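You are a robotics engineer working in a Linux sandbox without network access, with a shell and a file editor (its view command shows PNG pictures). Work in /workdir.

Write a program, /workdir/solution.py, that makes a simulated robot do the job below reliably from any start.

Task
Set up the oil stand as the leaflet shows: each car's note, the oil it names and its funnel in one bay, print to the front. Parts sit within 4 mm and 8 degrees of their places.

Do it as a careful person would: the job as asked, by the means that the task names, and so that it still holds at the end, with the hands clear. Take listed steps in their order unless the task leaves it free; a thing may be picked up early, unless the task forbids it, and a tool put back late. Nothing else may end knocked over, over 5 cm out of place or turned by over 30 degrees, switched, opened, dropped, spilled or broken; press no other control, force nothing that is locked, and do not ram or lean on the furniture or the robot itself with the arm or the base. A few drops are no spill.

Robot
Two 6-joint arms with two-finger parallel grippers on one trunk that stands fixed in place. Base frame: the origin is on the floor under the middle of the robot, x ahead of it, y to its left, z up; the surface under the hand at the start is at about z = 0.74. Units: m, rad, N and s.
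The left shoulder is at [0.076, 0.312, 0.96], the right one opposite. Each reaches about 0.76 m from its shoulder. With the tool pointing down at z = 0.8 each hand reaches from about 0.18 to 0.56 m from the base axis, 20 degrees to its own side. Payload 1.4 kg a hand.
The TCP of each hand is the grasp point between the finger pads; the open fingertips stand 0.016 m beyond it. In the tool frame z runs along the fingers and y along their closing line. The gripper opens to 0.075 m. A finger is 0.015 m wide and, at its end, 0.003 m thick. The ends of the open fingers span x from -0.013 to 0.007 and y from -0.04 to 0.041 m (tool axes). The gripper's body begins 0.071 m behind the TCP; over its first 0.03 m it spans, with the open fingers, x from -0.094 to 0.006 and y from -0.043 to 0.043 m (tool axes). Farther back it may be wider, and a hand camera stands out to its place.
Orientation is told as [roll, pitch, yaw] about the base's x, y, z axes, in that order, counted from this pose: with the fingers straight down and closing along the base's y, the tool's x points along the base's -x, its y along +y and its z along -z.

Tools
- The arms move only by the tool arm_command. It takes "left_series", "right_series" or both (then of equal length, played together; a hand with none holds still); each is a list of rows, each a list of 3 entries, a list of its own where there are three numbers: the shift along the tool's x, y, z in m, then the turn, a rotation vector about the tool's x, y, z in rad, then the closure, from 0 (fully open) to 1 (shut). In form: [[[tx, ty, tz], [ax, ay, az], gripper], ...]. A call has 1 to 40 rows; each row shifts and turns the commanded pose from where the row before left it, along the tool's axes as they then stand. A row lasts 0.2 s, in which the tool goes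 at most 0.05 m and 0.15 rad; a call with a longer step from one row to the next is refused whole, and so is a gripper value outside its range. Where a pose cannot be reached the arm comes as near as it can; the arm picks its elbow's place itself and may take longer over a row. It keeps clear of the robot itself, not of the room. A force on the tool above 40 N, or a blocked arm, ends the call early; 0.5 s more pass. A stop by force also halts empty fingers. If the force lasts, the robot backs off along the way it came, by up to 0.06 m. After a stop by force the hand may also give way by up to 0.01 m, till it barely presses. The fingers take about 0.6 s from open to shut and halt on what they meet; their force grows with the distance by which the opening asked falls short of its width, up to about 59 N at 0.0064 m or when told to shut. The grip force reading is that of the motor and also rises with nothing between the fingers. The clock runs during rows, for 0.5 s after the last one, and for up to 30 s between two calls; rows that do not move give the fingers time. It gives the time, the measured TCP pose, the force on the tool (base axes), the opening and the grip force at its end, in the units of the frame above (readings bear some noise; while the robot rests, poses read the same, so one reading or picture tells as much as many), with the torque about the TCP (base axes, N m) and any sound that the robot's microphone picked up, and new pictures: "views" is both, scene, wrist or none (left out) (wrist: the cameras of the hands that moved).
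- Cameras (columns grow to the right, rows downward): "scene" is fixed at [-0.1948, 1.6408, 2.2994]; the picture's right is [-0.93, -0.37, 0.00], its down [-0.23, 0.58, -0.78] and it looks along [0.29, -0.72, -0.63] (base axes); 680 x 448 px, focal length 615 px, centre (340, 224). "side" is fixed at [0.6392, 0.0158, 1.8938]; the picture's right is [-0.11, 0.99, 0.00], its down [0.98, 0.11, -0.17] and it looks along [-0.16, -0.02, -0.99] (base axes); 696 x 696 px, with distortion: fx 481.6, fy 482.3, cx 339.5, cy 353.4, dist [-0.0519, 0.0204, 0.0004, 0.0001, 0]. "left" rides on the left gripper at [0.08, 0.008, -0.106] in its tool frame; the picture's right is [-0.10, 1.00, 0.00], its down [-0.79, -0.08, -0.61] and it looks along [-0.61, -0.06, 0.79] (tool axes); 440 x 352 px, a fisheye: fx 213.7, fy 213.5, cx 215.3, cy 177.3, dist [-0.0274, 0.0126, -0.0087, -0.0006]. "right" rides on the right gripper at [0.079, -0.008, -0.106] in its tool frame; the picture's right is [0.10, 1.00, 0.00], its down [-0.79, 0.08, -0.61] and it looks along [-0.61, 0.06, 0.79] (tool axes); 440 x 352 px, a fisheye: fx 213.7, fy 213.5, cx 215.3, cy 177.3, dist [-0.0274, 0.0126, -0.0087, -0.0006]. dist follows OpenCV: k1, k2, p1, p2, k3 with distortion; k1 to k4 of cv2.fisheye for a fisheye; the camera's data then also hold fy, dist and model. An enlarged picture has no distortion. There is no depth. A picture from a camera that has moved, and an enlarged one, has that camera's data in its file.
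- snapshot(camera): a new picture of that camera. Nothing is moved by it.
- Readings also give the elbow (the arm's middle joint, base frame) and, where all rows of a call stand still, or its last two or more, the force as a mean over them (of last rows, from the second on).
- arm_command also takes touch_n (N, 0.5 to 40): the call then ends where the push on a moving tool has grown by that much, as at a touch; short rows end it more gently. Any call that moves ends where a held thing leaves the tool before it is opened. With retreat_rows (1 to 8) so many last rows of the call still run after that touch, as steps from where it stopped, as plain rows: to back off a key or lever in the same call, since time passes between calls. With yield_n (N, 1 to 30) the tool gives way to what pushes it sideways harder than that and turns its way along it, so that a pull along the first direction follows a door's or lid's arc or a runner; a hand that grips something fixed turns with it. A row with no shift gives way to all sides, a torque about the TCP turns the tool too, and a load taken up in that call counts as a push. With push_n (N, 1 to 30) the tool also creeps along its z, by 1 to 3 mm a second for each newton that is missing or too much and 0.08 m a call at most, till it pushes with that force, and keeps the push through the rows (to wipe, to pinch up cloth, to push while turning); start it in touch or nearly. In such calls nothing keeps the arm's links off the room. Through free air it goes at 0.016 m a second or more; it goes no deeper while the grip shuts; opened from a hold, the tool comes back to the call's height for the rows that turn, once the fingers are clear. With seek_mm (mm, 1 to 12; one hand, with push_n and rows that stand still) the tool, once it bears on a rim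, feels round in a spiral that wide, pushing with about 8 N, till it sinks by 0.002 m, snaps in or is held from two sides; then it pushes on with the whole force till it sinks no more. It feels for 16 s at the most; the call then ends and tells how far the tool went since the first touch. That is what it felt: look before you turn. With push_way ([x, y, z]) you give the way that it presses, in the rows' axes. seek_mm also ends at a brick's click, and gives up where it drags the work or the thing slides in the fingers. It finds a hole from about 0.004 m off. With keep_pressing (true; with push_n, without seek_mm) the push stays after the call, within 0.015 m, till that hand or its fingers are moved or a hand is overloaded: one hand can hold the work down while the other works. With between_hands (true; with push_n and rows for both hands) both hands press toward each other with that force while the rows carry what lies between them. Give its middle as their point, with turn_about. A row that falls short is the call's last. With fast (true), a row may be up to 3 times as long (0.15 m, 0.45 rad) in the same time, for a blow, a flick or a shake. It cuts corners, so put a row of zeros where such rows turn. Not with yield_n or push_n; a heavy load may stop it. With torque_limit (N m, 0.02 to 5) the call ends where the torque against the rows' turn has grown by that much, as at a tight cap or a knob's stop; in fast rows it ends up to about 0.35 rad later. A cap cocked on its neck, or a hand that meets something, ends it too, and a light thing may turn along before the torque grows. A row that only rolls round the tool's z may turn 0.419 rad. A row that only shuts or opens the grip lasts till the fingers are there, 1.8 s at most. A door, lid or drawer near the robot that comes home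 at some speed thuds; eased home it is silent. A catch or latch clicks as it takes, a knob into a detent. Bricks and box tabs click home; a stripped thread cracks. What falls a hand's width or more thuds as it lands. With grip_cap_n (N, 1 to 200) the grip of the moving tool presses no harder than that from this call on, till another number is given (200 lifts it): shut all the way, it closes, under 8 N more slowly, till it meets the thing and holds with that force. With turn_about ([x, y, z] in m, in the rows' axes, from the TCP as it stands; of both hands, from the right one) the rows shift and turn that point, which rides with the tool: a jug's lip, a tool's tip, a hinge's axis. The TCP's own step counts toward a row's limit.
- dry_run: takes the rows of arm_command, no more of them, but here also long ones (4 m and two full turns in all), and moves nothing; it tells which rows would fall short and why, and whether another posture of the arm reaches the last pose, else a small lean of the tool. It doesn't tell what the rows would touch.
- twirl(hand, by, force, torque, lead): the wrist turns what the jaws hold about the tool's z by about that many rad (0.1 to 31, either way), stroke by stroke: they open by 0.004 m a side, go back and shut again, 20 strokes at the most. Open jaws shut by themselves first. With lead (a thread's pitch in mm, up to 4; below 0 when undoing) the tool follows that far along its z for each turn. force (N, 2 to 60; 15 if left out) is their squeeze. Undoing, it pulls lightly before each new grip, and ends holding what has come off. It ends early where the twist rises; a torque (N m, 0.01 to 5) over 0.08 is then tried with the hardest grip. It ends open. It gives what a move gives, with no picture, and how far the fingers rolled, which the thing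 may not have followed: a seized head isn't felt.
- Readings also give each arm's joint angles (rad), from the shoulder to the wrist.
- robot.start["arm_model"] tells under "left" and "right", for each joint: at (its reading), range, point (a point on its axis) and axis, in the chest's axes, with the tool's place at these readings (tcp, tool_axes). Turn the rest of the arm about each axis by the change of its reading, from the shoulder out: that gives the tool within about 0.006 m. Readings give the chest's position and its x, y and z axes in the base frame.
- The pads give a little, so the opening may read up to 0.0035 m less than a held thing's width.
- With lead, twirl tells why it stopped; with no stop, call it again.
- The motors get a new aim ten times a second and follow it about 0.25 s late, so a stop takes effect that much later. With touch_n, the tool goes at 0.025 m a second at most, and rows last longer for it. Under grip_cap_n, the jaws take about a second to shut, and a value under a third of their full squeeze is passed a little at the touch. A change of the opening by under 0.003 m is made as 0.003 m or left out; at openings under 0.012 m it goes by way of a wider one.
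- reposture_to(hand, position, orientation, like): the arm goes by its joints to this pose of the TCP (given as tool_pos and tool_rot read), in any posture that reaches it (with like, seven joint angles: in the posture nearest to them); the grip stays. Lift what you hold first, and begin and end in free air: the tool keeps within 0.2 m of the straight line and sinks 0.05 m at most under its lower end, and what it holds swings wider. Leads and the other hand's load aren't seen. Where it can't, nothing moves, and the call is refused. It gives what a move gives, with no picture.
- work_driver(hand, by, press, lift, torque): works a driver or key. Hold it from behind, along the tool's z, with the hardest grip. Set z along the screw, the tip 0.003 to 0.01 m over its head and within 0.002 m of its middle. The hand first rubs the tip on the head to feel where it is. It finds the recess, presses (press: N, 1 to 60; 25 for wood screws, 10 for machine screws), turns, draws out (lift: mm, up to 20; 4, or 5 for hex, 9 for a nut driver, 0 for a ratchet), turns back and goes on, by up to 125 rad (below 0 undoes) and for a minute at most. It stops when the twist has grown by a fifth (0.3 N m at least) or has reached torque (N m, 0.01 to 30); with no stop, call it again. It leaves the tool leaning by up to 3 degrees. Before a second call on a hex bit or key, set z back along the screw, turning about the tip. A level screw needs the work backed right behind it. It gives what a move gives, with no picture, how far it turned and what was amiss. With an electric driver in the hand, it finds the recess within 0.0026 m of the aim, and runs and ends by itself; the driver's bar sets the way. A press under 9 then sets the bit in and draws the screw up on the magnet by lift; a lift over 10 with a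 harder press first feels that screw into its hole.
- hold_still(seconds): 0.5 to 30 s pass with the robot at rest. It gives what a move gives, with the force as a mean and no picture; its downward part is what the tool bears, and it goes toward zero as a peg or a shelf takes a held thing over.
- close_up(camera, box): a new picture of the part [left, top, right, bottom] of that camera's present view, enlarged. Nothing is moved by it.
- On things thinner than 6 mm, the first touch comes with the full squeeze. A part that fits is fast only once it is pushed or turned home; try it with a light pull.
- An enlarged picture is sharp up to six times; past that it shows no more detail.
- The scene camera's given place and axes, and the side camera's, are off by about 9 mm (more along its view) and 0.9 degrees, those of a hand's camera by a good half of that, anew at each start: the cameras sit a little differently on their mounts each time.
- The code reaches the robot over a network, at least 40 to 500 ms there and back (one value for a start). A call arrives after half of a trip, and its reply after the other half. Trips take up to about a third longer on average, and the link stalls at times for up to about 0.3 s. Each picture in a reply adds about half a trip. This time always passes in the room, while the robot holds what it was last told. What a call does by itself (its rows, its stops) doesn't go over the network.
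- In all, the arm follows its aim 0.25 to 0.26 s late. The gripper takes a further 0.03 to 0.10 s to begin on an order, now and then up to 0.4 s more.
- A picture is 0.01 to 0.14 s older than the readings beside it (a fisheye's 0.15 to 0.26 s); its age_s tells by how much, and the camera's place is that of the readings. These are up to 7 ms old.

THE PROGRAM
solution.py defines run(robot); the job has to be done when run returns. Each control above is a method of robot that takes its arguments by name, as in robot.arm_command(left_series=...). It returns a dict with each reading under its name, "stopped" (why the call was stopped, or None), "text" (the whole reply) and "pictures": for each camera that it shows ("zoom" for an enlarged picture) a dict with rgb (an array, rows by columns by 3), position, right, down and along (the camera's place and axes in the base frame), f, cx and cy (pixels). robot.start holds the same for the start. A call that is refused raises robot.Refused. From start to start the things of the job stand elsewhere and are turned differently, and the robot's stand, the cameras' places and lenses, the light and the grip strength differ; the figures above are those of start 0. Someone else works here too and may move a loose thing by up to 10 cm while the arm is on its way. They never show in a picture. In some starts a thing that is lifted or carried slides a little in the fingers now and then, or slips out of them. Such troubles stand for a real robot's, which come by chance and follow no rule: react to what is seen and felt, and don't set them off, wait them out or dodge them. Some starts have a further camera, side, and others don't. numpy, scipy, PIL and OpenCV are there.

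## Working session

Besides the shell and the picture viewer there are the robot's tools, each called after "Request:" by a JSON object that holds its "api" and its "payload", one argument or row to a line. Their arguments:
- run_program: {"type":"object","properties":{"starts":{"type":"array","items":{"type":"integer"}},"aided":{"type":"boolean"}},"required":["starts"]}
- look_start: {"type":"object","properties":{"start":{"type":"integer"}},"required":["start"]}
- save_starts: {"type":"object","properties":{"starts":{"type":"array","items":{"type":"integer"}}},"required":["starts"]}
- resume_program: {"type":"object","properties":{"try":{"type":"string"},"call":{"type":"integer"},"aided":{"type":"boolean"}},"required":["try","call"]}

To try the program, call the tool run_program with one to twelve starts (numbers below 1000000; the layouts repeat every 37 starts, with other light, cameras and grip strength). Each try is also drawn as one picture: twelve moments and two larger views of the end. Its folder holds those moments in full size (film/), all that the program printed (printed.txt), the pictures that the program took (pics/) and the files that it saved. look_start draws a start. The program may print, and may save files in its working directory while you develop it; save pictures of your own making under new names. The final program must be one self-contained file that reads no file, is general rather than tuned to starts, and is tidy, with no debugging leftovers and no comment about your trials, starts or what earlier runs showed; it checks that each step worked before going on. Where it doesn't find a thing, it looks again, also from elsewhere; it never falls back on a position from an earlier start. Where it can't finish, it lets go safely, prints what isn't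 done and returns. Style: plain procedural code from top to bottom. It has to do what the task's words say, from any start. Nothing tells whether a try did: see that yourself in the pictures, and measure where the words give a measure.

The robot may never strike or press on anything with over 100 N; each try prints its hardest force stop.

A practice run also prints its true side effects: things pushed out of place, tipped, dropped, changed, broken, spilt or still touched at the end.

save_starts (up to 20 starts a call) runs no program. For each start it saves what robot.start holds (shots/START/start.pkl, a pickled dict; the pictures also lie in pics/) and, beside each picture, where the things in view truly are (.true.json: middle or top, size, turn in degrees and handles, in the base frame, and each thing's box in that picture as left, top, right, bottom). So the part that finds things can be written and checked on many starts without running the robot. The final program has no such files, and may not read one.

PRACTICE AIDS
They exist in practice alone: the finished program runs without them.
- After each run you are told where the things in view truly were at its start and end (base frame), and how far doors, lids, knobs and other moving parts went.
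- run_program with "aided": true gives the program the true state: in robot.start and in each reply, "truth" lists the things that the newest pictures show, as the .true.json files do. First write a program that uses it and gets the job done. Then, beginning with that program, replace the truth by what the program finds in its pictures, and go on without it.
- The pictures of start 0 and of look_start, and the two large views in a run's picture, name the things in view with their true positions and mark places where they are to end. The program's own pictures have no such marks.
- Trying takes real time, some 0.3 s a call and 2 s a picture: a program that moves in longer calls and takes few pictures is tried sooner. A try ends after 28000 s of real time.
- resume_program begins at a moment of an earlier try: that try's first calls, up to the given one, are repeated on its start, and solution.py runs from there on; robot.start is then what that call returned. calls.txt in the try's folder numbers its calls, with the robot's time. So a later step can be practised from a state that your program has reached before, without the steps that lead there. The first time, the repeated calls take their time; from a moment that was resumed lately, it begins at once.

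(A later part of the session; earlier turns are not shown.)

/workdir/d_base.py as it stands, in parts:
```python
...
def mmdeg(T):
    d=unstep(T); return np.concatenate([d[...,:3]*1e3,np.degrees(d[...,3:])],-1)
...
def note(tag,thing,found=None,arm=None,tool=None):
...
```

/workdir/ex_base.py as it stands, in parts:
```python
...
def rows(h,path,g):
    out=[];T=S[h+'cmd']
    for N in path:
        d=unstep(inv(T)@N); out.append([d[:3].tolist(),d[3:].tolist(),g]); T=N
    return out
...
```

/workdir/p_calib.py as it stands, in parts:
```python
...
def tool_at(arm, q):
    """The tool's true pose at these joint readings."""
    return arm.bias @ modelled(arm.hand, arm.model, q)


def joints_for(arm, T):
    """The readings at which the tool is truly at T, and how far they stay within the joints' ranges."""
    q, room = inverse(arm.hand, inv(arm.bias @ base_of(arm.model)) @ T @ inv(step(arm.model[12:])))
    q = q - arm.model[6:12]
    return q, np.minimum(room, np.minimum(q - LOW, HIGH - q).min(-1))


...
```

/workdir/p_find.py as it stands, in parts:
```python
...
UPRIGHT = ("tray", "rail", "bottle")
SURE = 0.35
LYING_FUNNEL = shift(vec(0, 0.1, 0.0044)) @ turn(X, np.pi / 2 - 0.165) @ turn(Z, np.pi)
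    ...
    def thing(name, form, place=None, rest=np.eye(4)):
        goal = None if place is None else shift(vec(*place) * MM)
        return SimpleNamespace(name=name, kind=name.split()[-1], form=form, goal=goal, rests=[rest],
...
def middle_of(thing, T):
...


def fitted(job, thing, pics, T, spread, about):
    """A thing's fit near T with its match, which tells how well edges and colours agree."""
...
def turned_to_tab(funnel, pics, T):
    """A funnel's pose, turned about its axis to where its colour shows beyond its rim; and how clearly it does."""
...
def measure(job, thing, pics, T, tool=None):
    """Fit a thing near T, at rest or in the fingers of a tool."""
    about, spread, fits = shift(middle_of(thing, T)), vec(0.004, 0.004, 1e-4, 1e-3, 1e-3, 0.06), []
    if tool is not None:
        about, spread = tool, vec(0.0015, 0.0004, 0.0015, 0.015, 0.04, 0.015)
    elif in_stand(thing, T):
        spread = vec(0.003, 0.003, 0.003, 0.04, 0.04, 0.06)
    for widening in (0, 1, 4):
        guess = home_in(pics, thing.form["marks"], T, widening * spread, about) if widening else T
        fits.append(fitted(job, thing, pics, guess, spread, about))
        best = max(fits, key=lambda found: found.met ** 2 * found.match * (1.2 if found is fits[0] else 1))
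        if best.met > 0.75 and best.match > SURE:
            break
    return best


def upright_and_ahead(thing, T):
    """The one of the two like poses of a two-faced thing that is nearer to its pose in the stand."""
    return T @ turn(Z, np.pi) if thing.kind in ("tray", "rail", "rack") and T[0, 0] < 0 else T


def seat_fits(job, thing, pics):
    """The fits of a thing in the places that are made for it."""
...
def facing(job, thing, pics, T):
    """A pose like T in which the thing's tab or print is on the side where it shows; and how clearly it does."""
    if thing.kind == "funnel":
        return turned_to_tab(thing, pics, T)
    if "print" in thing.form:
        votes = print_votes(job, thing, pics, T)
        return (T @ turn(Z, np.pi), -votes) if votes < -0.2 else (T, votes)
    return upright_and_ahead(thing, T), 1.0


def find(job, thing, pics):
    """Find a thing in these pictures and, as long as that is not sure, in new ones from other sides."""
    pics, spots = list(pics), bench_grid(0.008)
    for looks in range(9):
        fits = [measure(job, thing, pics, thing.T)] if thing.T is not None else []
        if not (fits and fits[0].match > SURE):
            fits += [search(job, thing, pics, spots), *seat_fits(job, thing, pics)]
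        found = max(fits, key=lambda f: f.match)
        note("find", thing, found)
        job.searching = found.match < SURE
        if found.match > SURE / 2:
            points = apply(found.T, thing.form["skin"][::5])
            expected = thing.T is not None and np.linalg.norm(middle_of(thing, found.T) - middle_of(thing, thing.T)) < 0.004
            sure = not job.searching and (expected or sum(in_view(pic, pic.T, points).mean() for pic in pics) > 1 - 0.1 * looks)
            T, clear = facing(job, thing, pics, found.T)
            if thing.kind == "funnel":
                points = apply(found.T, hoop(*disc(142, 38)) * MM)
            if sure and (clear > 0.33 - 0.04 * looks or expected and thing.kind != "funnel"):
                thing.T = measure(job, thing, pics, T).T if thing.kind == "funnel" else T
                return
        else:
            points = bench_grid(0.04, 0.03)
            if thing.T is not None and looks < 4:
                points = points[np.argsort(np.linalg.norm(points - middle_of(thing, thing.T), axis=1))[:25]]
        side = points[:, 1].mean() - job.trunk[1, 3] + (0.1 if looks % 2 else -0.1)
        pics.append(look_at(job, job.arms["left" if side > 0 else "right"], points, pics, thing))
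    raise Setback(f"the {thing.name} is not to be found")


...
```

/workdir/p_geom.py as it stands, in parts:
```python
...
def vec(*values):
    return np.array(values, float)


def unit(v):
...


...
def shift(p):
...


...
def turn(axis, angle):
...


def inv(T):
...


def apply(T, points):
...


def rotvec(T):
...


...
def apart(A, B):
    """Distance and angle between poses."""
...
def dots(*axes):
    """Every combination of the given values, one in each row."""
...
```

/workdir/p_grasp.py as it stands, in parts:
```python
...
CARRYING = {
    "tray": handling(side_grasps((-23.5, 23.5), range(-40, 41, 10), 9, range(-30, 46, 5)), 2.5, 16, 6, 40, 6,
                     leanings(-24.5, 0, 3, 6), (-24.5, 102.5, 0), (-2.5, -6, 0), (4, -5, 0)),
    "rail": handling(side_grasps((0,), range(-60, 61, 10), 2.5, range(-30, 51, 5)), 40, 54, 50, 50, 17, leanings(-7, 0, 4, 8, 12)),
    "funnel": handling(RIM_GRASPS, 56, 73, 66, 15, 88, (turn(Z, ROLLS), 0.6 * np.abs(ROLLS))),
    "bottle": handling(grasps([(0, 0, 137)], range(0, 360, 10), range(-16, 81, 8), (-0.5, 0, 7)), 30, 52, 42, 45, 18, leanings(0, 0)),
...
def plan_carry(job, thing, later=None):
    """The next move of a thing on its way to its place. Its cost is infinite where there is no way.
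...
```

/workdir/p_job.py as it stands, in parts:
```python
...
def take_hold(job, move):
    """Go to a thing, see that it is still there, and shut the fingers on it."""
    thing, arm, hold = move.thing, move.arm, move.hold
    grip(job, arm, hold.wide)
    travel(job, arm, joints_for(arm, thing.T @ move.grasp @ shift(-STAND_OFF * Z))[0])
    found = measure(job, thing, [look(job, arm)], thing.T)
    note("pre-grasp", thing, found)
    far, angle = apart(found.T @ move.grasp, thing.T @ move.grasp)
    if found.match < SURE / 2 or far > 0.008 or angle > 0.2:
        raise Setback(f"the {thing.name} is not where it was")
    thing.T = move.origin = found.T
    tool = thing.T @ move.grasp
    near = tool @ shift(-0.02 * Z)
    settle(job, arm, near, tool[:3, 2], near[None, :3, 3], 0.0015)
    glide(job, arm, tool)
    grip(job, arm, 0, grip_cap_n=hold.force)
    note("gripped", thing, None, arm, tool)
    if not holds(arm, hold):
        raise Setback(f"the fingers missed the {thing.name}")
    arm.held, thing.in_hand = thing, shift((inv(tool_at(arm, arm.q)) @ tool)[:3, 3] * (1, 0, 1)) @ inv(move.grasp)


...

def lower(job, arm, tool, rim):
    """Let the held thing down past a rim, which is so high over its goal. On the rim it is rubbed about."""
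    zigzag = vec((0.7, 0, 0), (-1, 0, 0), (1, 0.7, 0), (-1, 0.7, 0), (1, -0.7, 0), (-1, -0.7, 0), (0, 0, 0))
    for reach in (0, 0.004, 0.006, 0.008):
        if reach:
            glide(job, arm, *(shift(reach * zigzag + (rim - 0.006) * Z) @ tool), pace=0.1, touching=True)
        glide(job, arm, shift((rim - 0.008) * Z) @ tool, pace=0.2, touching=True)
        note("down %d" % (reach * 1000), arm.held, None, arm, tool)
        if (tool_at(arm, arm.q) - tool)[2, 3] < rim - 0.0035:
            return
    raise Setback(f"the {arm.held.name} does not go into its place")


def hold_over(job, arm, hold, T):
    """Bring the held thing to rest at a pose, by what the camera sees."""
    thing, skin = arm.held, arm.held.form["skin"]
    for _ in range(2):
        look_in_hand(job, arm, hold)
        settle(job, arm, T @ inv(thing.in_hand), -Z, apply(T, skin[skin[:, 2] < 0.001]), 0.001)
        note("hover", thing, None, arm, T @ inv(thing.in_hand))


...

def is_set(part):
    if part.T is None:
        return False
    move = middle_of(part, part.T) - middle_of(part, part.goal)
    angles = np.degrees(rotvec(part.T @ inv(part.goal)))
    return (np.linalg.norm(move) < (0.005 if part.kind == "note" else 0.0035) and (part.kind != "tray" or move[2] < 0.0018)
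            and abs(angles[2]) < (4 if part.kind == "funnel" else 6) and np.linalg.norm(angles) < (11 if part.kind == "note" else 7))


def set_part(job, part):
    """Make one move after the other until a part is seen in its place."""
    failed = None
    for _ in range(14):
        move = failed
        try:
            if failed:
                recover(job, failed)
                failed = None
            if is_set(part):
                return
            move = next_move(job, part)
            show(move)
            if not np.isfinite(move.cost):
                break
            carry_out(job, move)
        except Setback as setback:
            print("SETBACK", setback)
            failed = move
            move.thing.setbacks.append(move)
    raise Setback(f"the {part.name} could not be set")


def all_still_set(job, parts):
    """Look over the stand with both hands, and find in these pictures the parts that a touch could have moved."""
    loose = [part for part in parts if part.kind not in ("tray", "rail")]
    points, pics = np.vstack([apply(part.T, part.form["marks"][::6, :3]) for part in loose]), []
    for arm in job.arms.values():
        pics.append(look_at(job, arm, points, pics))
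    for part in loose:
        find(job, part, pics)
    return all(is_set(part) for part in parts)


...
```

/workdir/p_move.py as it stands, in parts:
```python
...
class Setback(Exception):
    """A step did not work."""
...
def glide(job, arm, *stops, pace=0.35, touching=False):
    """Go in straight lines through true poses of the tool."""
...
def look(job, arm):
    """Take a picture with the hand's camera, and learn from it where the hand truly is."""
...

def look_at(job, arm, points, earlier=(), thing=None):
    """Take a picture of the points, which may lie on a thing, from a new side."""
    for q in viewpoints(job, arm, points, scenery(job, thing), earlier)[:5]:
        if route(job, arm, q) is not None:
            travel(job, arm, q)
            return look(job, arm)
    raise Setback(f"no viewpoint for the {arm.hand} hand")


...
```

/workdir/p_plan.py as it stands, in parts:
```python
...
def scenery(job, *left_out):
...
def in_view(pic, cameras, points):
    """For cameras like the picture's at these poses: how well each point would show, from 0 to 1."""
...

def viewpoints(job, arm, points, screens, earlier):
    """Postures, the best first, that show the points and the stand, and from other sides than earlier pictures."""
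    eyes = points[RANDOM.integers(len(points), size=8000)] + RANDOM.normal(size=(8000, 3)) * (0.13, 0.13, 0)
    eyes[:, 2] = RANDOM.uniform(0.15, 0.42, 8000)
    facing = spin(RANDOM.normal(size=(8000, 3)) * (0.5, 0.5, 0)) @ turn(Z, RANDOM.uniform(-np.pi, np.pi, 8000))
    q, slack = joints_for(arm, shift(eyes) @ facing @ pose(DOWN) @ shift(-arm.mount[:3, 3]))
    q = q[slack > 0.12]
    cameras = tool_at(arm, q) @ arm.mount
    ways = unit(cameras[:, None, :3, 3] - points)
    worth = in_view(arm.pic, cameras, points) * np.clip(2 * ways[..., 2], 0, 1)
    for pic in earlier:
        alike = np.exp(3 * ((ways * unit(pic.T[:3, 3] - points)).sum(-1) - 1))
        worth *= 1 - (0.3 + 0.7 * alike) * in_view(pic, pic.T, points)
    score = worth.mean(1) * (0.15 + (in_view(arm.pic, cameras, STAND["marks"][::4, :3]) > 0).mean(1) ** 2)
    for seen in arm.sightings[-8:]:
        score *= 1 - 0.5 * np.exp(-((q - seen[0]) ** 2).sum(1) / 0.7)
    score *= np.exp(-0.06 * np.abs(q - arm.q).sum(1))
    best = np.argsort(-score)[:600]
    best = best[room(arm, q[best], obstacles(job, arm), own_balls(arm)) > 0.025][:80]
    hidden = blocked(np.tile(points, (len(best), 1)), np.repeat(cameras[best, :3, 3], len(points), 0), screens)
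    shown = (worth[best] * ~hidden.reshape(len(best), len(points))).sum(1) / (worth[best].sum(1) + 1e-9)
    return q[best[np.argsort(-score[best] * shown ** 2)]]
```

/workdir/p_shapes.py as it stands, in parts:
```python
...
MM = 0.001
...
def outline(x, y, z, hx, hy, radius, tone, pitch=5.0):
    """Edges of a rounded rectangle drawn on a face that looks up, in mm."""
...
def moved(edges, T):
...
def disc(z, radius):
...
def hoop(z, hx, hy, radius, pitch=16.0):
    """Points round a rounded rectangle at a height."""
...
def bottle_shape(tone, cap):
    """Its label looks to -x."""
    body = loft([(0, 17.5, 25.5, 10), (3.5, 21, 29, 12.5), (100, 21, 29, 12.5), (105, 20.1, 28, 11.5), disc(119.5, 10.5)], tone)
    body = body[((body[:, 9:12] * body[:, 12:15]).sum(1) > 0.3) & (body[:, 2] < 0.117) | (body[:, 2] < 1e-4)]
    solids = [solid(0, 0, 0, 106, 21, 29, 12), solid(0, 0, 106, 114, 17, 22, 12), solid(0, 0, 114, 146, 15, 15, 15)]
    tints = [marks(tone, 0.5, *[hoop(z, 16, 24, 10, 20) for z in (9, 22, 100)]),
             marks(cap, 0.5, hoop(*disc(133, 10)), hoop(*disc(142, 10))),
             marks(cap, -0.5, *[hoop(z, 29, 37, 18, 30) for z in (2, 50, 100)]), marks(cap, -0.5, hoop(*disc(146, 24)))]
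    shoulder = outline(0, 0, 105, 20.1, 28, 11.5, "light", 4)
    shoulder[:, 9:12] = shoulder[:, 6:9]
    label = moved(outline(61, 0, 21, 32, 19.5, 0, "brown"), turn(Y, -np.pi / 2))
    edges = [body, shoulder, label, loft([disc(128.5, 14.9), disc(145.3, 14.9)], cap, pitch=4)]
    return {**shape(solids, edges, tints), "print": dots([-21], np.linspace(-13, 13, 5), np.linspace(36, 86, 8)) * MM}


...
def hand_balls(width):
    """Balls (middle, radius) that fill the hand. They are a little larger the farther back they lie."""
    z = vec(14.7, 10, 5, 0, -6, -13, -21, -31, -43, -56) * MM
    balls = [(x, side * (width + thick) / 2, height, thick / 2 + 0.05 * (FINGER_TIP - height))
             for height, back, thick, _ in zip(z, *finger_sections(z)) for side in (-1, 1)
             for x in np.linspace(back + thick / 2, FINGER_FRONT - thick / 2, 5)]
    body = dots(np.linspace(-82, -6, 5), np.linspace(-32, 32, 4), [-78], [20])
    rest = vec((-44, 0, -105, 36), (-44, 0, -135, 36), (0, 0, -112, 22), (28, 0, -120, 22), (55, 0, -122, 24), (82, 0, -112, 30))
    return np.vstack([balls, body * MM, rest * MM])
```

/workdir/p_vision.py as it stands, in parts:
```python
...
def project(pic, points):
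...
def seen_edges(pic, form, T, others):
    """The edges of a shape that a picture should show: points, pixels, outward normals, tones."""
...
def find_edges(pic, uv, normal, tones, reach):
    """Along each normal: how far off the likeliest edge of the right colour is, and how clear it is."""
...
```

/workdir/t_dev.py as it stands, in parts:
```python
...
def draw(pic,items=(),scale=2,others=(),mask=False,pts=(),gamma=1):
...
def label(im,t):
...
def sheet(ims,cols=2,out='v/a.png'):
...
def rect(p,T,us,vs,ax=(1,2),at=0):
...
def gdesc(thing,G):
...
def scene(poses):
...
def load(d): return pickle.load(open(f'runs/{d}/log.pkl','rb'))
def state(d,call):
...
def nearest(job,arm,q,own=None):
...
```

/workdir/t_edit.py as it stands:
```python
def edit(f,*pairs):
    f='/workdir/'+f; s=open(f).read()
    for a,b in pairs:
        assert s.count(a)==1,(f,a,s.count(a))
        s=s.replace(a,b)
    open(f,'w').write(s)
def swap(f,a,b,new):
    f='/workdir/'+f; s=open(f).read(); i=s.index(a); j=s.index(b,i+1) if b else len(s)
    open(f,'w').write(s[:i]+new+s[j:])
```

```bash
cd /workdir && cat > t4.py <<'EOF'
ims=[]
for d,calls in (('026_start3',(58,274,282,291,295,361,384,414,436)),('026_start9',(355,380,402))):
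    L=load(d)
    for tag,name,T,T0,pic,poses,tr in L:
        if pic.n in calls:
            job=scene(poses); th=job.things[name]
            if tag=='find': T=fitted(job,th,[pic],th.goal,vec(.001,.001,.0005,.005,.005,.02),th.goal).T
            P,uv,n,tones=seen_edges(pic,th.form,T,scenery(job,th)); off,cl=find_edges(pic,uv,n,tones,2); m=np.minimum(2*cl,1)*np.exp(-(off/1.2)**2)
            im=draw(pic,[],4)
            for u,x,o,nn in zip(uv,m,off,n):
                c=((u+.5)*4-.5); cv2.circle(im,tuple(c.round().astype(int).tolist()),2,(0,255,0) if x>.5 else (255,255,0) if x>.2 else (255,0,255),-1)
            u=(project(pic,apply(T,vec(0,0,.09)[None]))[0]*4).astype(int)
            ims.append(label(im[max(u[1]-280,0):u[1]+280,max(u[0]-200,0):u[0]+200].copy(),'%d %s %.2f %.1f %s'%(pic.n,tag,m.mean(),mmdeg(T)[5],tr[-16:])))
sheet(ims[:10],5)
EOF
./mk t4.py
```

```text
(no output)
```

View /workdir/v/a.png

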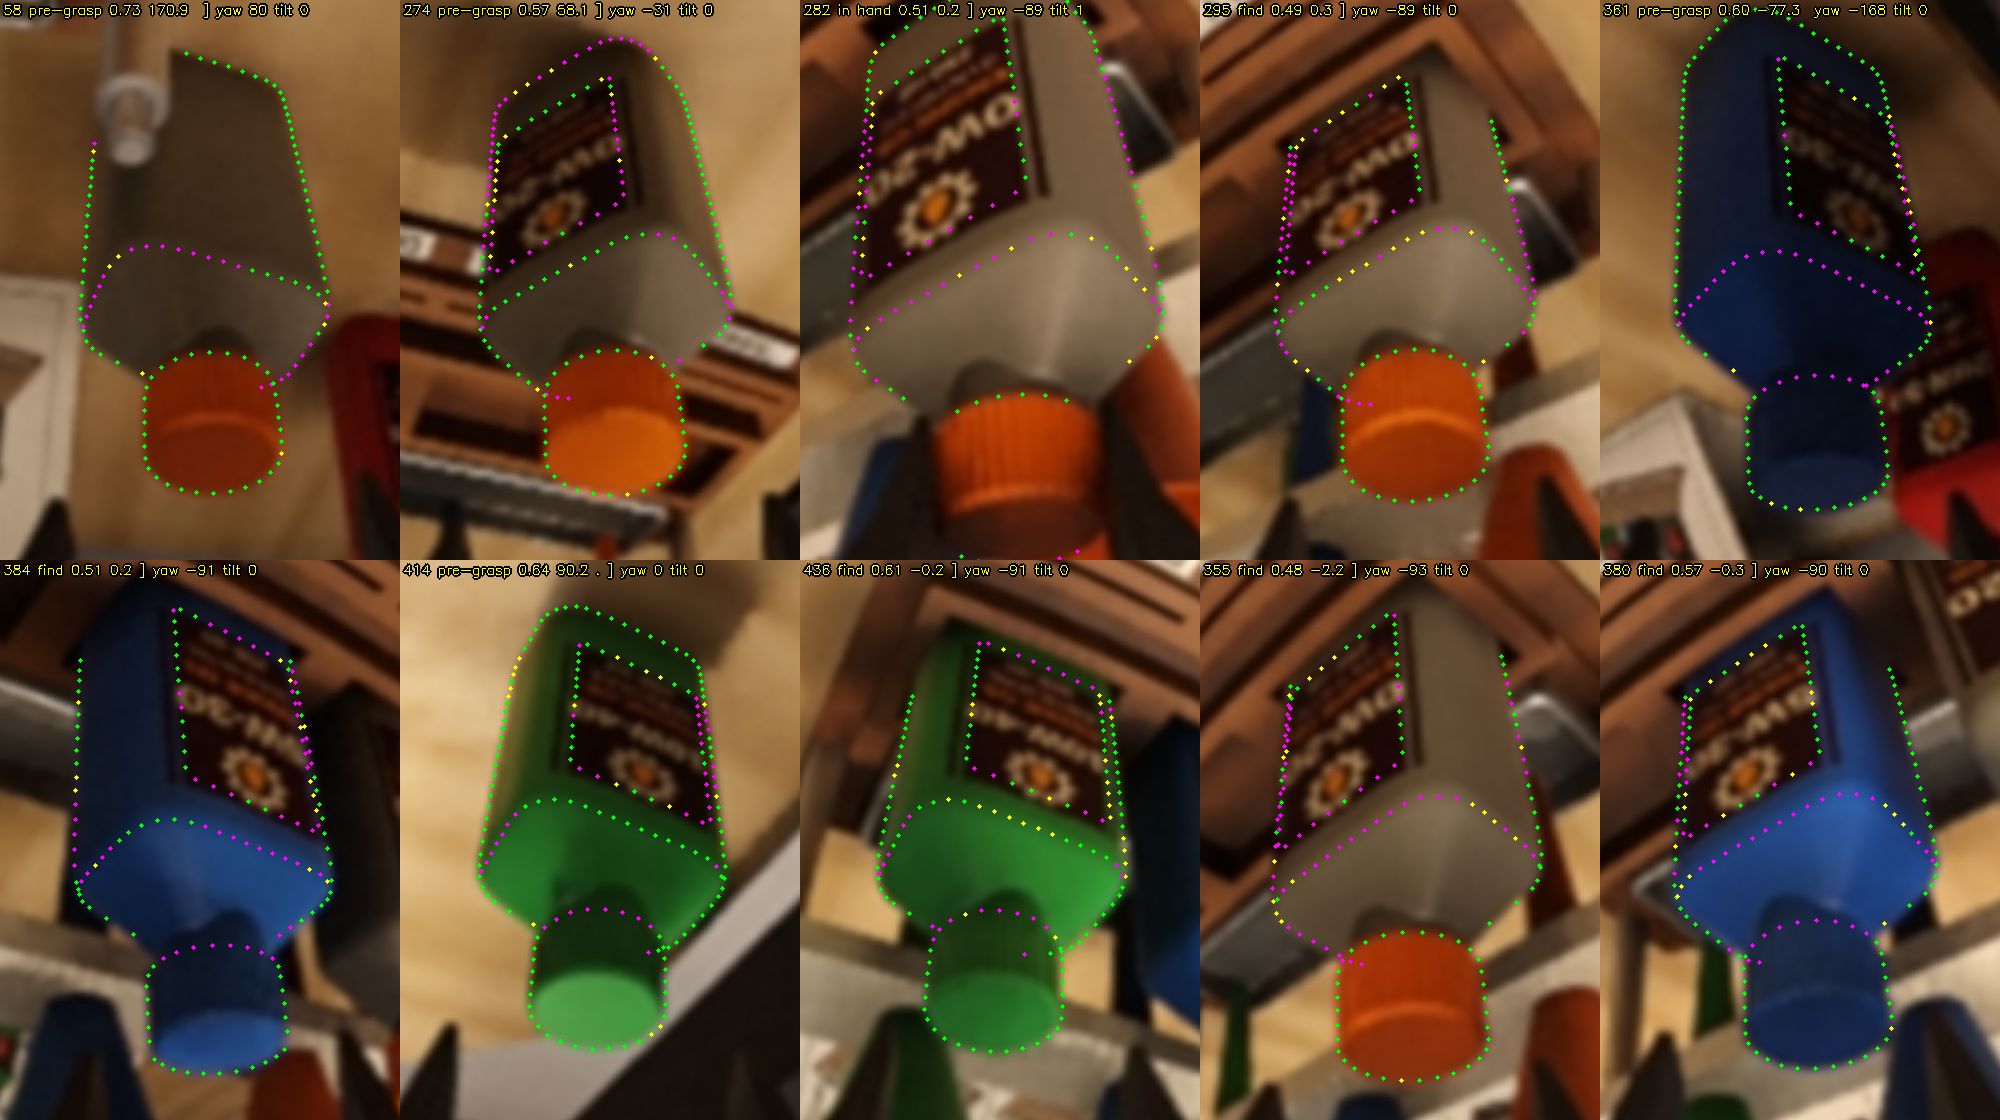

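```bash
cd /workdir && cat > t4.py <<'EOF'
ims=[]
for d in ('026_start3','026_start9','025_start17'):
    L=load(d)
    for tag,name,T,T0,pic,poses,tr in L:
        job=scene(poses); th=job.things[name]
        for b in ('grey bottle','blue bottle','green bottle'):
            B=job.things[b]
            if B.T is None or apart(B.T,B.goal)[0]>.006 or (b==name and tag!='find'): continue
            v=pic.T[:3,3]-apply(B.goal,vec(-.021,0,.06)[None])[0]
            if unit(v)[0]<-.55 and np.linalg.norm(v)<.33 and in_view(pic,pic.T,apply(B.goal,B.form['print'])).min()>0:
                im=rect(pic,B.goal,np.arange(40,-40,-.2),np.arange(120,10,-.2),(1,2),-21)
                im=((im/255.)**.6*255).astype('u1')
                for y in range(-30,31,10): im[::6,int((40-y)*5)]=(0,255,255)
                for z in range(20,120,10): im[int((120-z)*5),::6]=(0,255,255)
                ims.append((unit(v)[0],label(im,'%d %s %s'%(pic.n,b,unit(v).round(1)))))
ims.sort(key=lambda x:x[0]); print(len(ims))
sheet([i[1] for i in ims[:10]],5)
EOF
./mk t4.py
```

```text
3
```

View /workdir/v/a.png

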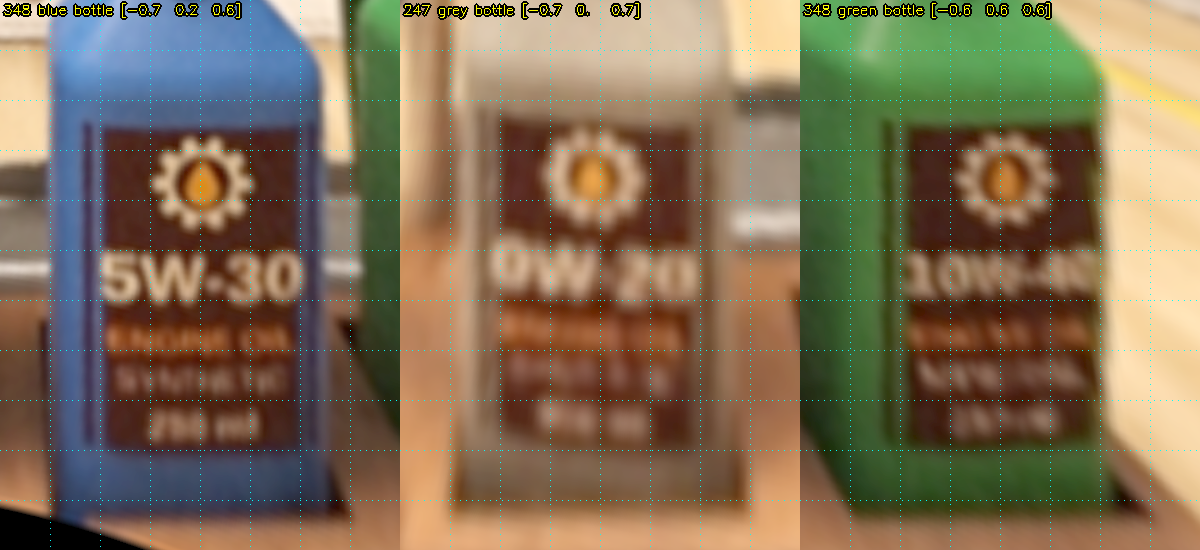

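```bash
cd /workdir && cat > t13.py <<'EOF'
# re-measure logged entries; usage: kind runs...
import re
def parse(tr):
    m=re.match(r'true \[(.*)\] yaw (\S+) tilt (\S+)$',tr)
    return None if not m else (np.array(m[1].split(),float),float(m[2]),float(m[3]))
kind=sys.argv[1]; rows=[]
for d in sys.argv[2:]:
    for tag,name,T,T0,pic,poses,tr in load(d):
        t=parse(tr)
        if not name.endswith(kind) or t is None or T0 is None or (tag=='find' and pic.n<40): continue
        job=scene(poses); th=job.things[name]
        f=measure(job,th,[pic],T0,pic.tool if tag=='in hand' else None)
        e=lambda T: np.r_[cen(th,T)-t[0],(np.degrees(np.arctan2(T[1,0],T[0,0]))-90-t[1]+180)%360-180]
        rows.append(np.r_[e(T0),e(T),e(f.T),f.match,f.met])
        if np.abs(e(f.T)).max()>3 or f.match<SURE: print(d,pic.n,tag,name,'prior',e(T0).round(1),'old',e(T).round(1),'new',e(f.T).round(1),'%.2f %.2f'%(f.match,f.met))
R=np.array(rows); print(len(R),'rms',np.sqrt((R**2).mean(0)),'\nmedian',np.median(np.abs(R),0))
EOF
./mk t13.py bottle 025_start17 026_start3 026_start9 | tail -2
cat > t4e.py <<'EOF'
from t_edit import *
edit('p_shapes.py',('''    label = moved(outline(61, 0, 21, 32, 19.5, 0, "brown"), turn(Y, -np.pi / 2))
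''','''    label = [outline(62.7, 0, 21, 32.2, half, 0, "brown", 7) for half in (19.5, 23.4)] + [outline(84, 0, 21, 9.2, 9.2, 9.2, "light")]
    label = moved(np.vstack(label), turn(Y, -np.pi / 2))
'''))
edit('p_find.py',('(1.2 if found is fits[0] else 1)','(1.5 if found is fits[0] else 1)'))
EOF
python t4e.py; ./mk t13.py bottle 025_start17 026_start3 026_start9
```

```text
88 rms [1.46 1.24 1.15 3.62 1.22 0.78 1.2  3.5  1.25 0.84 1.23 3.52 0.54 0.58] 
median [0.8  0.85 0.65 1.12 0.7  0.5  0.6  1.03 0.7  0.5  0.65 1.11 0.53 0.58]
025_start17 234 in hand grey bottle prior [ 0.9 -0.1  0.7  1.3] old [-0.2 -0.3  0.6  1.7] new [-0.2 -0.3  0.6  1.7] 0.32 0.54
025_start17 238 in hand grey bottle prior [1.4 0.3 1.7 4.8] old [-0.5  0.2  1.2  4.7] new [-0.5  0.2  1.2  4.7] 0.28 0.50
025_start17 245 find grey bottle prior [0.1 1.1 1.3 4.2] old [-2.1  0.2  5.3  1.2] new [-2.1  0.2  5.3  1.2] 0.17 0.42
025_start17 247 find grey bottle prior [0.1 1.1 1.3 4.2] old [-0.3  0.7  0.6  3.1] new [-1.9  0.5  1.8  2.5] 0.21 0.56
026_start3 303 in hand grey bottle prior [-0.2 -0.8 -1.2 -9.1] old [-1.7  0.7  0.  -9.3] new [-1.5  0.6 -0.1 -9.2] 0.36 0.43
026_start3 305 in hand grey bottle prior [-1.1  1.1  0.  -9.1] old [-1.5  1.1  0.7 -9.2] new [-1.3  1.1  0.6 -9.1] 0.37 0.42
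026_start3 307 in hand grey bottle prior [-2.2  0.3  0.5 -9. ] old [-2.   0.7  0.9 -9. ] new [-1.9  0.7  0.8 -8.9] 0.39 0.45
026_start3 321 in hand grey bottle prior [-1.   0.8  0.8 -8.9] old [-1.5  1.2  0.6 -8.7] new [-1.2  1.2  0.4 -8.6] 0.39 0.41
026_start3 323 in hand grey bottle prior [-0.8  1.1  0.8 -8.7] old [-1.3  1.4  1.1 -8.6] new [-0.9  1.3  0.8 -8.5] 0.34 0.40
026_start3 339 in hand grey bottle prior [ -0.8   0.2   0.7 -11.3] old [ -1.   -0.3  -0.2 -11.1] new [ -0.9  -0.7  -0.5 -10. ] 0.23 0.37
026_start3 341 in hand grey bottle prior [  0.   -0.4  -0.5 -11.1] old [ 2.5 -0.7 -4.3 -6.9] new [ 1.5 -0.9 -1.6 -6.5] 0.37 0.46
026_start3 387 pre-grasp green bottle prior [-0.2 -0.4 -0.1  1.9] old [ 3.9  0.9 -0.1  1.9] new [ 3.9  0.9 -0.1  1.9] 0.55 0.59
026_start3 395 in hand green bottle prior [ 3.9  1.3 -0.3  1.7] old [4.5 1.9 0.9 1.8] new [4.5 1.9 0.9 1.8] 0.48 0.50
88 rms [1.46 1.24 1.15 3.62 1.22 0.78 1.2  3.5  1.15 0.89 1.1  2.81 0.54 0.58] 
median [0.8  0.85 0.65 1.12 0.7  0.5  0.6  1.03 0.7  0.55 0.55 1.15 0.52 0.58]
```

```bash
cd /workdir && cat > t14.py <<'EOF'
import re
def parse(tr):
    m=re.match(r'true \[(.*)\] yaw (\S+) tilt (\S+)$',tr)
    return None if not m else (np.array(m[1].split(),float),float(m[2]),float(m[3]))
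rows=[]
for d in sys.argv[1:]:
    for tag,name,T,T0,pic,poses,tr in load(d):
        t=parse(tr)
        if not name.endswith('funnel') or t is None or t[2]>10 or tag=='in hand': continue
        job=scene(poses); th=job.things[name]
        T1,clear=turned_to_tab(th,[pic],T); f=measure(job,th,[pic],T1)
        e=lambda T: (np.degrees(np.arctan2(T[1,0],T[0,0]))-90-t[1]+180)%360-180
        v=pic.T[:3,3]-apply(T,vec(0,0,.141)[None])[0]
        rows.append((unit(v)[2],'%s %d %-9s %-13s cos %.2f d %.0f clear %.2f  err %.1f -> %.1f -> %.1f met %.2f seen %s'%(d,pic.n,tag,name,unit(v)[2],np.linalg.norm(v)*1e3,clear,e(T),e(T1),e(f.T),f.met,pic.seen is not None)))
for r in sorted(rows): print(r[1])
EOF
./mk t14.py 024_start17 025_start17 026_start3 026_start9
```

```text
026_start9 153 find      orange funnel cos -0.56 d 167 clear 0.51  err 0.8 -> -0.7 -> 0.8 met 0.84 seen False
026_start3 132 find      orange funnel cos -0.55 d 187 clear 0.42  err 1.3 -> 1.3 -> 1.4 met 0.76 seen False
024_start17 111 after     orange funnel cos -0.47 d 179 clear 0.11  err -28.5 -> -111.4 -> -109.9 met 0.58 seen False
024_start17 111 find      orange funnel cos -0.47 d 181 clear 0.12  err -30.2 -> -109.9 -> -108.3 met 0.58 seen False
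026_start9 309 find      green funnel  cos -0.46 d 168 clear 0.42  err 0.8 -> 0.8 -> 0.5 met 0.74 seen True
026_start9 214 find      blue funnel   cos -0.38 d 167 clear 0.32  err 2.4 -> 5.4 -> 4.6 met 0.75 seen False
026_start9 171 find      orange funnel cos -0.11 d 159 clear 0.02  err 7.9 -> -4.1 -> -1.8 met 0.77 seen True
026_start9 160 pre-grasp orange funnel cos -0.05 d 166 clear 0.00  err 7.2 -> 7.2 -> 7.3 met 0.90 seen False
026_start9 230 find      blue funnel   cos -0.01 d 158 clear 0.00  err -1.2 -> -49.2 -> -49.0 met 0.51 seen True
026_start9 219 pre-grasp blue funnel   cos 0.07 d 166 clear 0.02  err -1.3 -> -61.3 -> -62.5 met 0.85 seen False
026_start3 174 find      blue funnel   cos 0.08 d 190 clear 0.01  err 4.7 -> 67.7 -> 67.9 met 0.67 seen True
024_start17 167 after     blue funnel   cos 0.20 d 196 clear 0.05  err 6.5 -> 66.4 -> 66.1 met 0.58 seen True
024_start17 118 pre-grasp orange funnel cos 0.23 d 191 clear 0.00  err 3.3 -> 3.3 -> 1.8 met 0.78 seen True
024_start17 128 find      orange funnel cos 0.30 d 184 clear 0.03  err 131.2 -> 26.3 -> 27.4 met 0.67 seen True
026_start9 312 pre-grasp green funnel  cos 0.36 d 167 clear 0.26  err -0.8 -> 6.7 -> 0.5 met 0.71 seen True
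026_start9 325 find      green funnel  cos 0.36 d 162 clear 0.29  err -0.3 -> 5.7 -> 0.5 met 0.73 seen True
024_start17 134 pre-grasp orange funnel cos 0.38 d 180 clear 0.31  err -1.2 -> 0.3 -> -0.1 met 0.81 seen True
024_start17 114 find      orange funnel cos 0.39 d 346 clear 0.08  err -110.8 -> -98.8 -> -98.4 met 0.79 seen True
024_start17 139 find      orange funnel cos 0.46 d 223 clear 0.29  err -1.6 -> 1.4 -> -0.8 met 0.79 seen True
026_start3 192 find      blue funnel   cos 0.48 d 181 clear 0.33  err 1.5 -> 10.5 -> 11.8 met 0.73 seen True
026_start3 180 pre-grasp blue funnel   cos 0.49 d 185 clear 0.40  err 1.5 -> 0.0 -> 1.5 met 0.90 seen True
026_start9 232 find      blue funnel   cos 0.50 d 282 clear 0.25  err -0.3 -> 1.2 -> -1.1 met 0.87 seen True
026_start3 150 find      orange funnel cos 0.50 d 179 clear 0.40  err -1.0 -> 0.5 -> -1.0 met 0.81 seen True
026_start9 189 find      orange funnel cos 0.51 d 173 clear 0.47  err 1.1 -> 1.1 -> 1.2 met 0.86 seen True
024_start17 131 find      orange funnel cos 0.51 d 395 clear 0.10  err 135.7 -> -3.8 -> -0.4 met 0.88 seen True
026_start9 177 pre-grasp orange funnel cos 0.52 d 172 clear 0.51  err 1.3 -> 2.8 -> 1.4 met 0.87 seen True
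025_start17 223 find      green funnel  cos 0.53 d 175 clear 0.46  err 0.4 -> 1.9 -> 0.4 met 0.92 seen True
026_start3 138 pre-grasp orange funnel cos 0.53 d 186 clear 0.48  err 0.4 -> 1.9 -> 0.4 met 0.84 seen True
026_start9 174 find      orange funnel cos 0.53 d 160 clear 0.56  err 7.1 -> -0.4 -> -0.2 met 0.85 seen True
025_start17 212 pre-grasp green funnel  cos 0.54 d 178 clear 0.52  err 0.6 -> 0.6 -> 0.6 met 0.88 seen True
026_start3 271 find      green funnel  cos 0.56 d 180 clear 0.47  err 0.5 -> 0.5 -> 0.5 met 0.91 seen True
026_start3 206 find      blue funnel   cos 0.57 d 180 clear 0.46  err 16.8 -> 0.3 -> 2.1 met 0.70 seen True
024_start17 171 pre-grasp blue funnel   cos 0.58 d 183 clear 0.46  err 2.0 -> 2.0 -> 1.8 met 0.83 seen True
026_start3 195 pre-grasp blue funnel   cos 0.59 d 183 clear 0.49  err 16.8 -> 1.8 -> 1.0 met 0.87 seen True
026_start3 258 pre-grasp green funnel  cos 0.59 d 183 clear 0.53  err 3.4 -> -1.1 -> -2.8 met 0.81 seen True
026_start3 225 find      blue funnel   cos 0.60 d 180 clear 0.50  err 0.8 -> 0.8 -> 0.7 met 0.86 seen True
026_start3 213 pre-grasp blue funnel   cos 0.60 d 189 clear 0.44  err 2.5 -> 2.5 -> 2.5 met 0.83 seen True
024_start17 182 after     blue funnel   cos 0.61 d 177 clear 0.55  err -0.6 -> 0.9 -> 0.3 met 0.83 seen True
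026_start3 254 find      green funnel  cos 0.70 d 186 clear 0.40  err -1.7 -> 4.3 -> 2.0 met 0.59 seen True
026_start3 210 find      blue funnel   cos 0.71 d 260 clear 0.33  err 3.5 -> -5.5 -> 0.2 met 0.85 seen True
024_start17 141 find      orange funnel cos 0.72 d 168 clear 0.04  err -0.0 -> 19.5 -> 20.5 met 0.58 seen True
025_start17 208 find      green funnel  cos 0.75 d 188 clear 0.42  err -0.3 -> 4.2 -> 3.9 met 0.59 seen True
026_start9 216 find      blue funnel   cos 0.79 d 189 clear 0.49  err -1.7 -> -6.2 -> -0.3 met 0.69 seen True
026_start3 135 find      orange funnel cos 0.88 d 209 clear 0.61  err 0.5 -> 0.5 -> 1.5 met 0.75 seen True
026_start9 327 find      green funnel  cos 0.88 d 193 clear 0.75  err -0.1 -> -0.1 -> 0.7 met 0.90 seen True
026_start3 208 find      blue funnel   cos 0.91 d 182 clear 0.81  err 16.1 -> 1.1 -> 0.8 met 0.79 seen True
026_start9 235 find      blue funnel   cos 0.94 d 171 clear 0.80  err 0.2 -> -1.3 -> -0.3 met 0.81 seen True
026_start9 156 find      orange funnel cos 0.95 d 233 clear 0.41  err 3.3 -> -2.7 -> -1.0 met 0.88 seen True
026_start3 176 find      blue funnel   cos 0.96 d 230 clear 0.64  err -1.0 -> -1.0 -> -0.9 met 0.91 seen True
```

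```bash
cd /workdir && cat > t4e.py <<'EOF'
from t_edit import *
edit('p_shapes.py',('''    body = dots(np.linspace(-82, -6, 5), np.linspace(-32, 32, 4), [-78], [20])
''','''    body = np.vstack([dots(np.linspace(-80, -8, 4), (-14, 14), [-82], [22]), dots(np.linspace(-88, 0, 8), (-36, 36), (-76, -93), [9])])
'''))
edit('p_plan.py',('def viewpoints(job, arm, points, screens, earlier):','def viewpoints(job, arm, points, screens, earlier, toward):'),
('''    """Postures, the best first, that show the points and the stand, and from other sides than earlier pictures."""''',
'''    """Postures, the best first, that show the points and the stand, and from other sides than earlier pictures.

    The points may be wanted from the side that they look toward."""'''),
('''np.clip(2 * ways[..., 2], 0, 1)
''','''np.clip(2 * ways[..., 2], 0, 1) * np.exp(2 * ways @ toward)
'''))
edit('p_move.py',('def look_at(job, arm, points, earlier=(), thing=None):','def look_at(job, arm, points, earlier, thing=None, toward=0 * Z):'),('scenery(job, thing), earlier)','scenery(job, thing), earlier, toward)'))
edit('p_find.py',('''            if thing.kind == "funnel":
                points = apply(found.T, hoop(*disc(142, 38)) * MM)
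            if sure and (clear > 0.33 - 0.04 * looks''','''            if thing.kind == "funnel":
                points, toward = apply(found.T, hoop(*disc(142, 38)) * MM), found.T[:3, 2]
            if sure and (clear > CLEAR - 0.05 * looks'''),
('''        job.searching = found.match < SURE
''','''        job.searching, toward = found.match < SURE, 0 * Z
'''),('points, pics, thing))','points, pics, thing, toward))'),('SURE = 0.35','SURE, CLEAR = 0.35, 0.45'))
swap('p_job.py','def lower','def hold_over','''def lower(job, arm, tool, rim):
    """Let the held thing down past a rim, which is so high over its goal.

    On the rim it is rubbed about; a funnel, which would swing in the fingers, is lifted and tried beside."""
    over, on, under = (shift((rim + height) * Z) @ tool for height in (0.006, -0.006, -0.012))
    zigzag = vec((0.7, 0, 0), (-1, 0, 0), (1, 0.7, 0), (-1, 0.7, 0), (1, -0.7, 0), (-1, -0.7, 0), (0, 0, 0))
    tries = [(0.1, [*(shift(reach * zigzag) @ on), under]) for reach in (0.004, 0.006, 0.008)]
    if arm.held.kind == "funnel":
        tries = [(0.2, [over, *(shift(0.009 * way) @ [over, under])]) for way in (X, Y, -X, -Y)]
    for pace, stops in [(0.2, [under]), *tries]:
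        glide(job, arm, *stops, pace=pace, touching=True)
        note("down %d" % len(stops), arm.held, None, arm, tool)
        if (tool_at(arm, arm.q) - tool)[2, 3] < rim - 0.0045:
            return
    raise Setback(f"the {arm.held.name} does not go into its place")


''')
edit('p_job.py',('''    found = measure(job, thing, [look(job, arm)], thing.T)
''','''    pics = [look(job, arm)]
    found = measure(job, thing, pics, thing.T)
    T, clear = facing(job, thing, pics, found.T)
    if clear > CLEAR and apart(T, found.T)[1] > 0.1 and "tray" != thing.kind != "rail":
        found = measure(job, thing, pics, T)
'''),
('''            if is_set(part):
                return
''','''            if is_set(part):
                part.T = part.goal if part.kind in UPRIGHT else part.T
                return
'''))
swap('p_job.py','def is_set','def set_part','''def is_set(part):
    """Whether a part is down in its seat, which then leaves it no more play than is allowed, and faces the right way."""
    if part.T is None:
        return False
    move = middle_of(part, part.T) - middle_of(part, part.goal)
    angles = np.degrees(rotvec(part.T @ inv(part.goal)))
    height, yaw = {"tray": (0.0018, 6), "funnel": (0.005, 3.5)}.get(part.kind, (0.004, 15))
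    return np.linalg.norm(move[:2]) < 0.006 and move[2] < height and abs(angles[2]) < yaw and np.hypot(*angles[:2]) < 11


''')
edit('p_job.py',('pics.append(look_at(job, arm, points, pics))','pics.append(look_at(job, arm, points, pics, toward=unit(2 * Z - X)))'))
edit('p_find.py',('''    return upright_and_ahead(thing, T), 1.0
''','''    return T @ turn(Z, np.pi * (T[0, 0] < 0)), 1.0
'''),('''def upright_and_ahead(thing, T):
    """The one of the two like poses of a two-faced thing that is nearer to its pose in the stand."""
    return T @ turn(Z, np.pi) if thing.kind in ("tray", "rail", "rack") and T[0, 0] < 0 else T


''',''),
('''side where it shows; and how clearly it does."""''','''side where it shows; and how clearly it does.

    Of the two like poses of a thing that has neither, it is the one nearer to its pose in the stand."""'''))
EOF
python t4e.py; cat > t4.py <<'EOF'
for d,c in (('026_start3',458),('026_start9',424)):
    job=state(d,c); h=CARRYING['note']
    for x in job.things.values():
        if x.kind=='bottle' and x.goal is not None: x.T=x.goal
    for n in ('blue note','green note'):
        t=job.things[n]; m=plan_carry(job,t); m.arm.width=h.release; m.arm.held=None
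        print(n,m.cost,m.arm.hand,gdesc(t,m.grasp),nearest(job,m.arm,joints_for(m.arm,m.target@m.grasp)[0],hand_balls(h.release)[hand_balls(h.release)[:,2]<-.025])); t.T=m.target
print(len(hand_balls(.03)))
EOF
./mk t4.py; ./mk t3.py 0 1 2 2>&1 | tail -3
```

```text
blue note 0.9504741939047189 left yaw -90 lean 5 y -1 5.4 blue bottle [-13.  36. -76.   9.] room 5.4
green note 1.0542403995583085 left yaw -90 lean 20 y -1 6.1 green bottle [-25.  36. -76.   9.] room 6.1
blue note 0.8726249832692613 left yaw -90 lean 20 y -1 6.1 blue bottle [-25.  36. -76.   9.] room 6.1
green note 1.0701628882154426 left yaw -90 lean 20 y -1 6.1 green bottle [-25.  36. -76.   9.] room 6.1
146
0 drt:set/r2.1 fur:set/l2.2 orf:set/r2.2 orf:twist/r0.5 grb:stop/r4.1 blf:set/r2.7 blf:twist/r0.8 grf:set/r1.7 grb:set/l0.4 blb:stop/l3.7 blb:set/r0.5 grb:set/r1.2 orn:set/l0.7 bln:set/l0.8 grn:set/l1.0 49s
1 drt:set/l0.4 fur:drag/r0.6 fur:set/l0.2 orf:set/r2.1 orf:twist/r0.3 blf:set/r1.3 blf:twist/r0.2 grf:set/r1.5 grf:twist/l0.2 grb:set/l3.1 blb:set/l0.4 grb:set/r0.4 orn:set/l0.5 bln:set/l0.9 grn:set/l0.9 78s
2 drt:set/l1.6 fur:set/l0.5 blb:stop/l3.8 orf:set/r2.1 orf:twist/r0.3 blf:set/r1.9 blf:twist/r0.4 grf:set/r1.9 grb:set/r1.0 blb:set/r0.4 grb:set/r0.7 orn:set/l0.7 bln:set/l0.8 grn:set/l0.9 62s
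```

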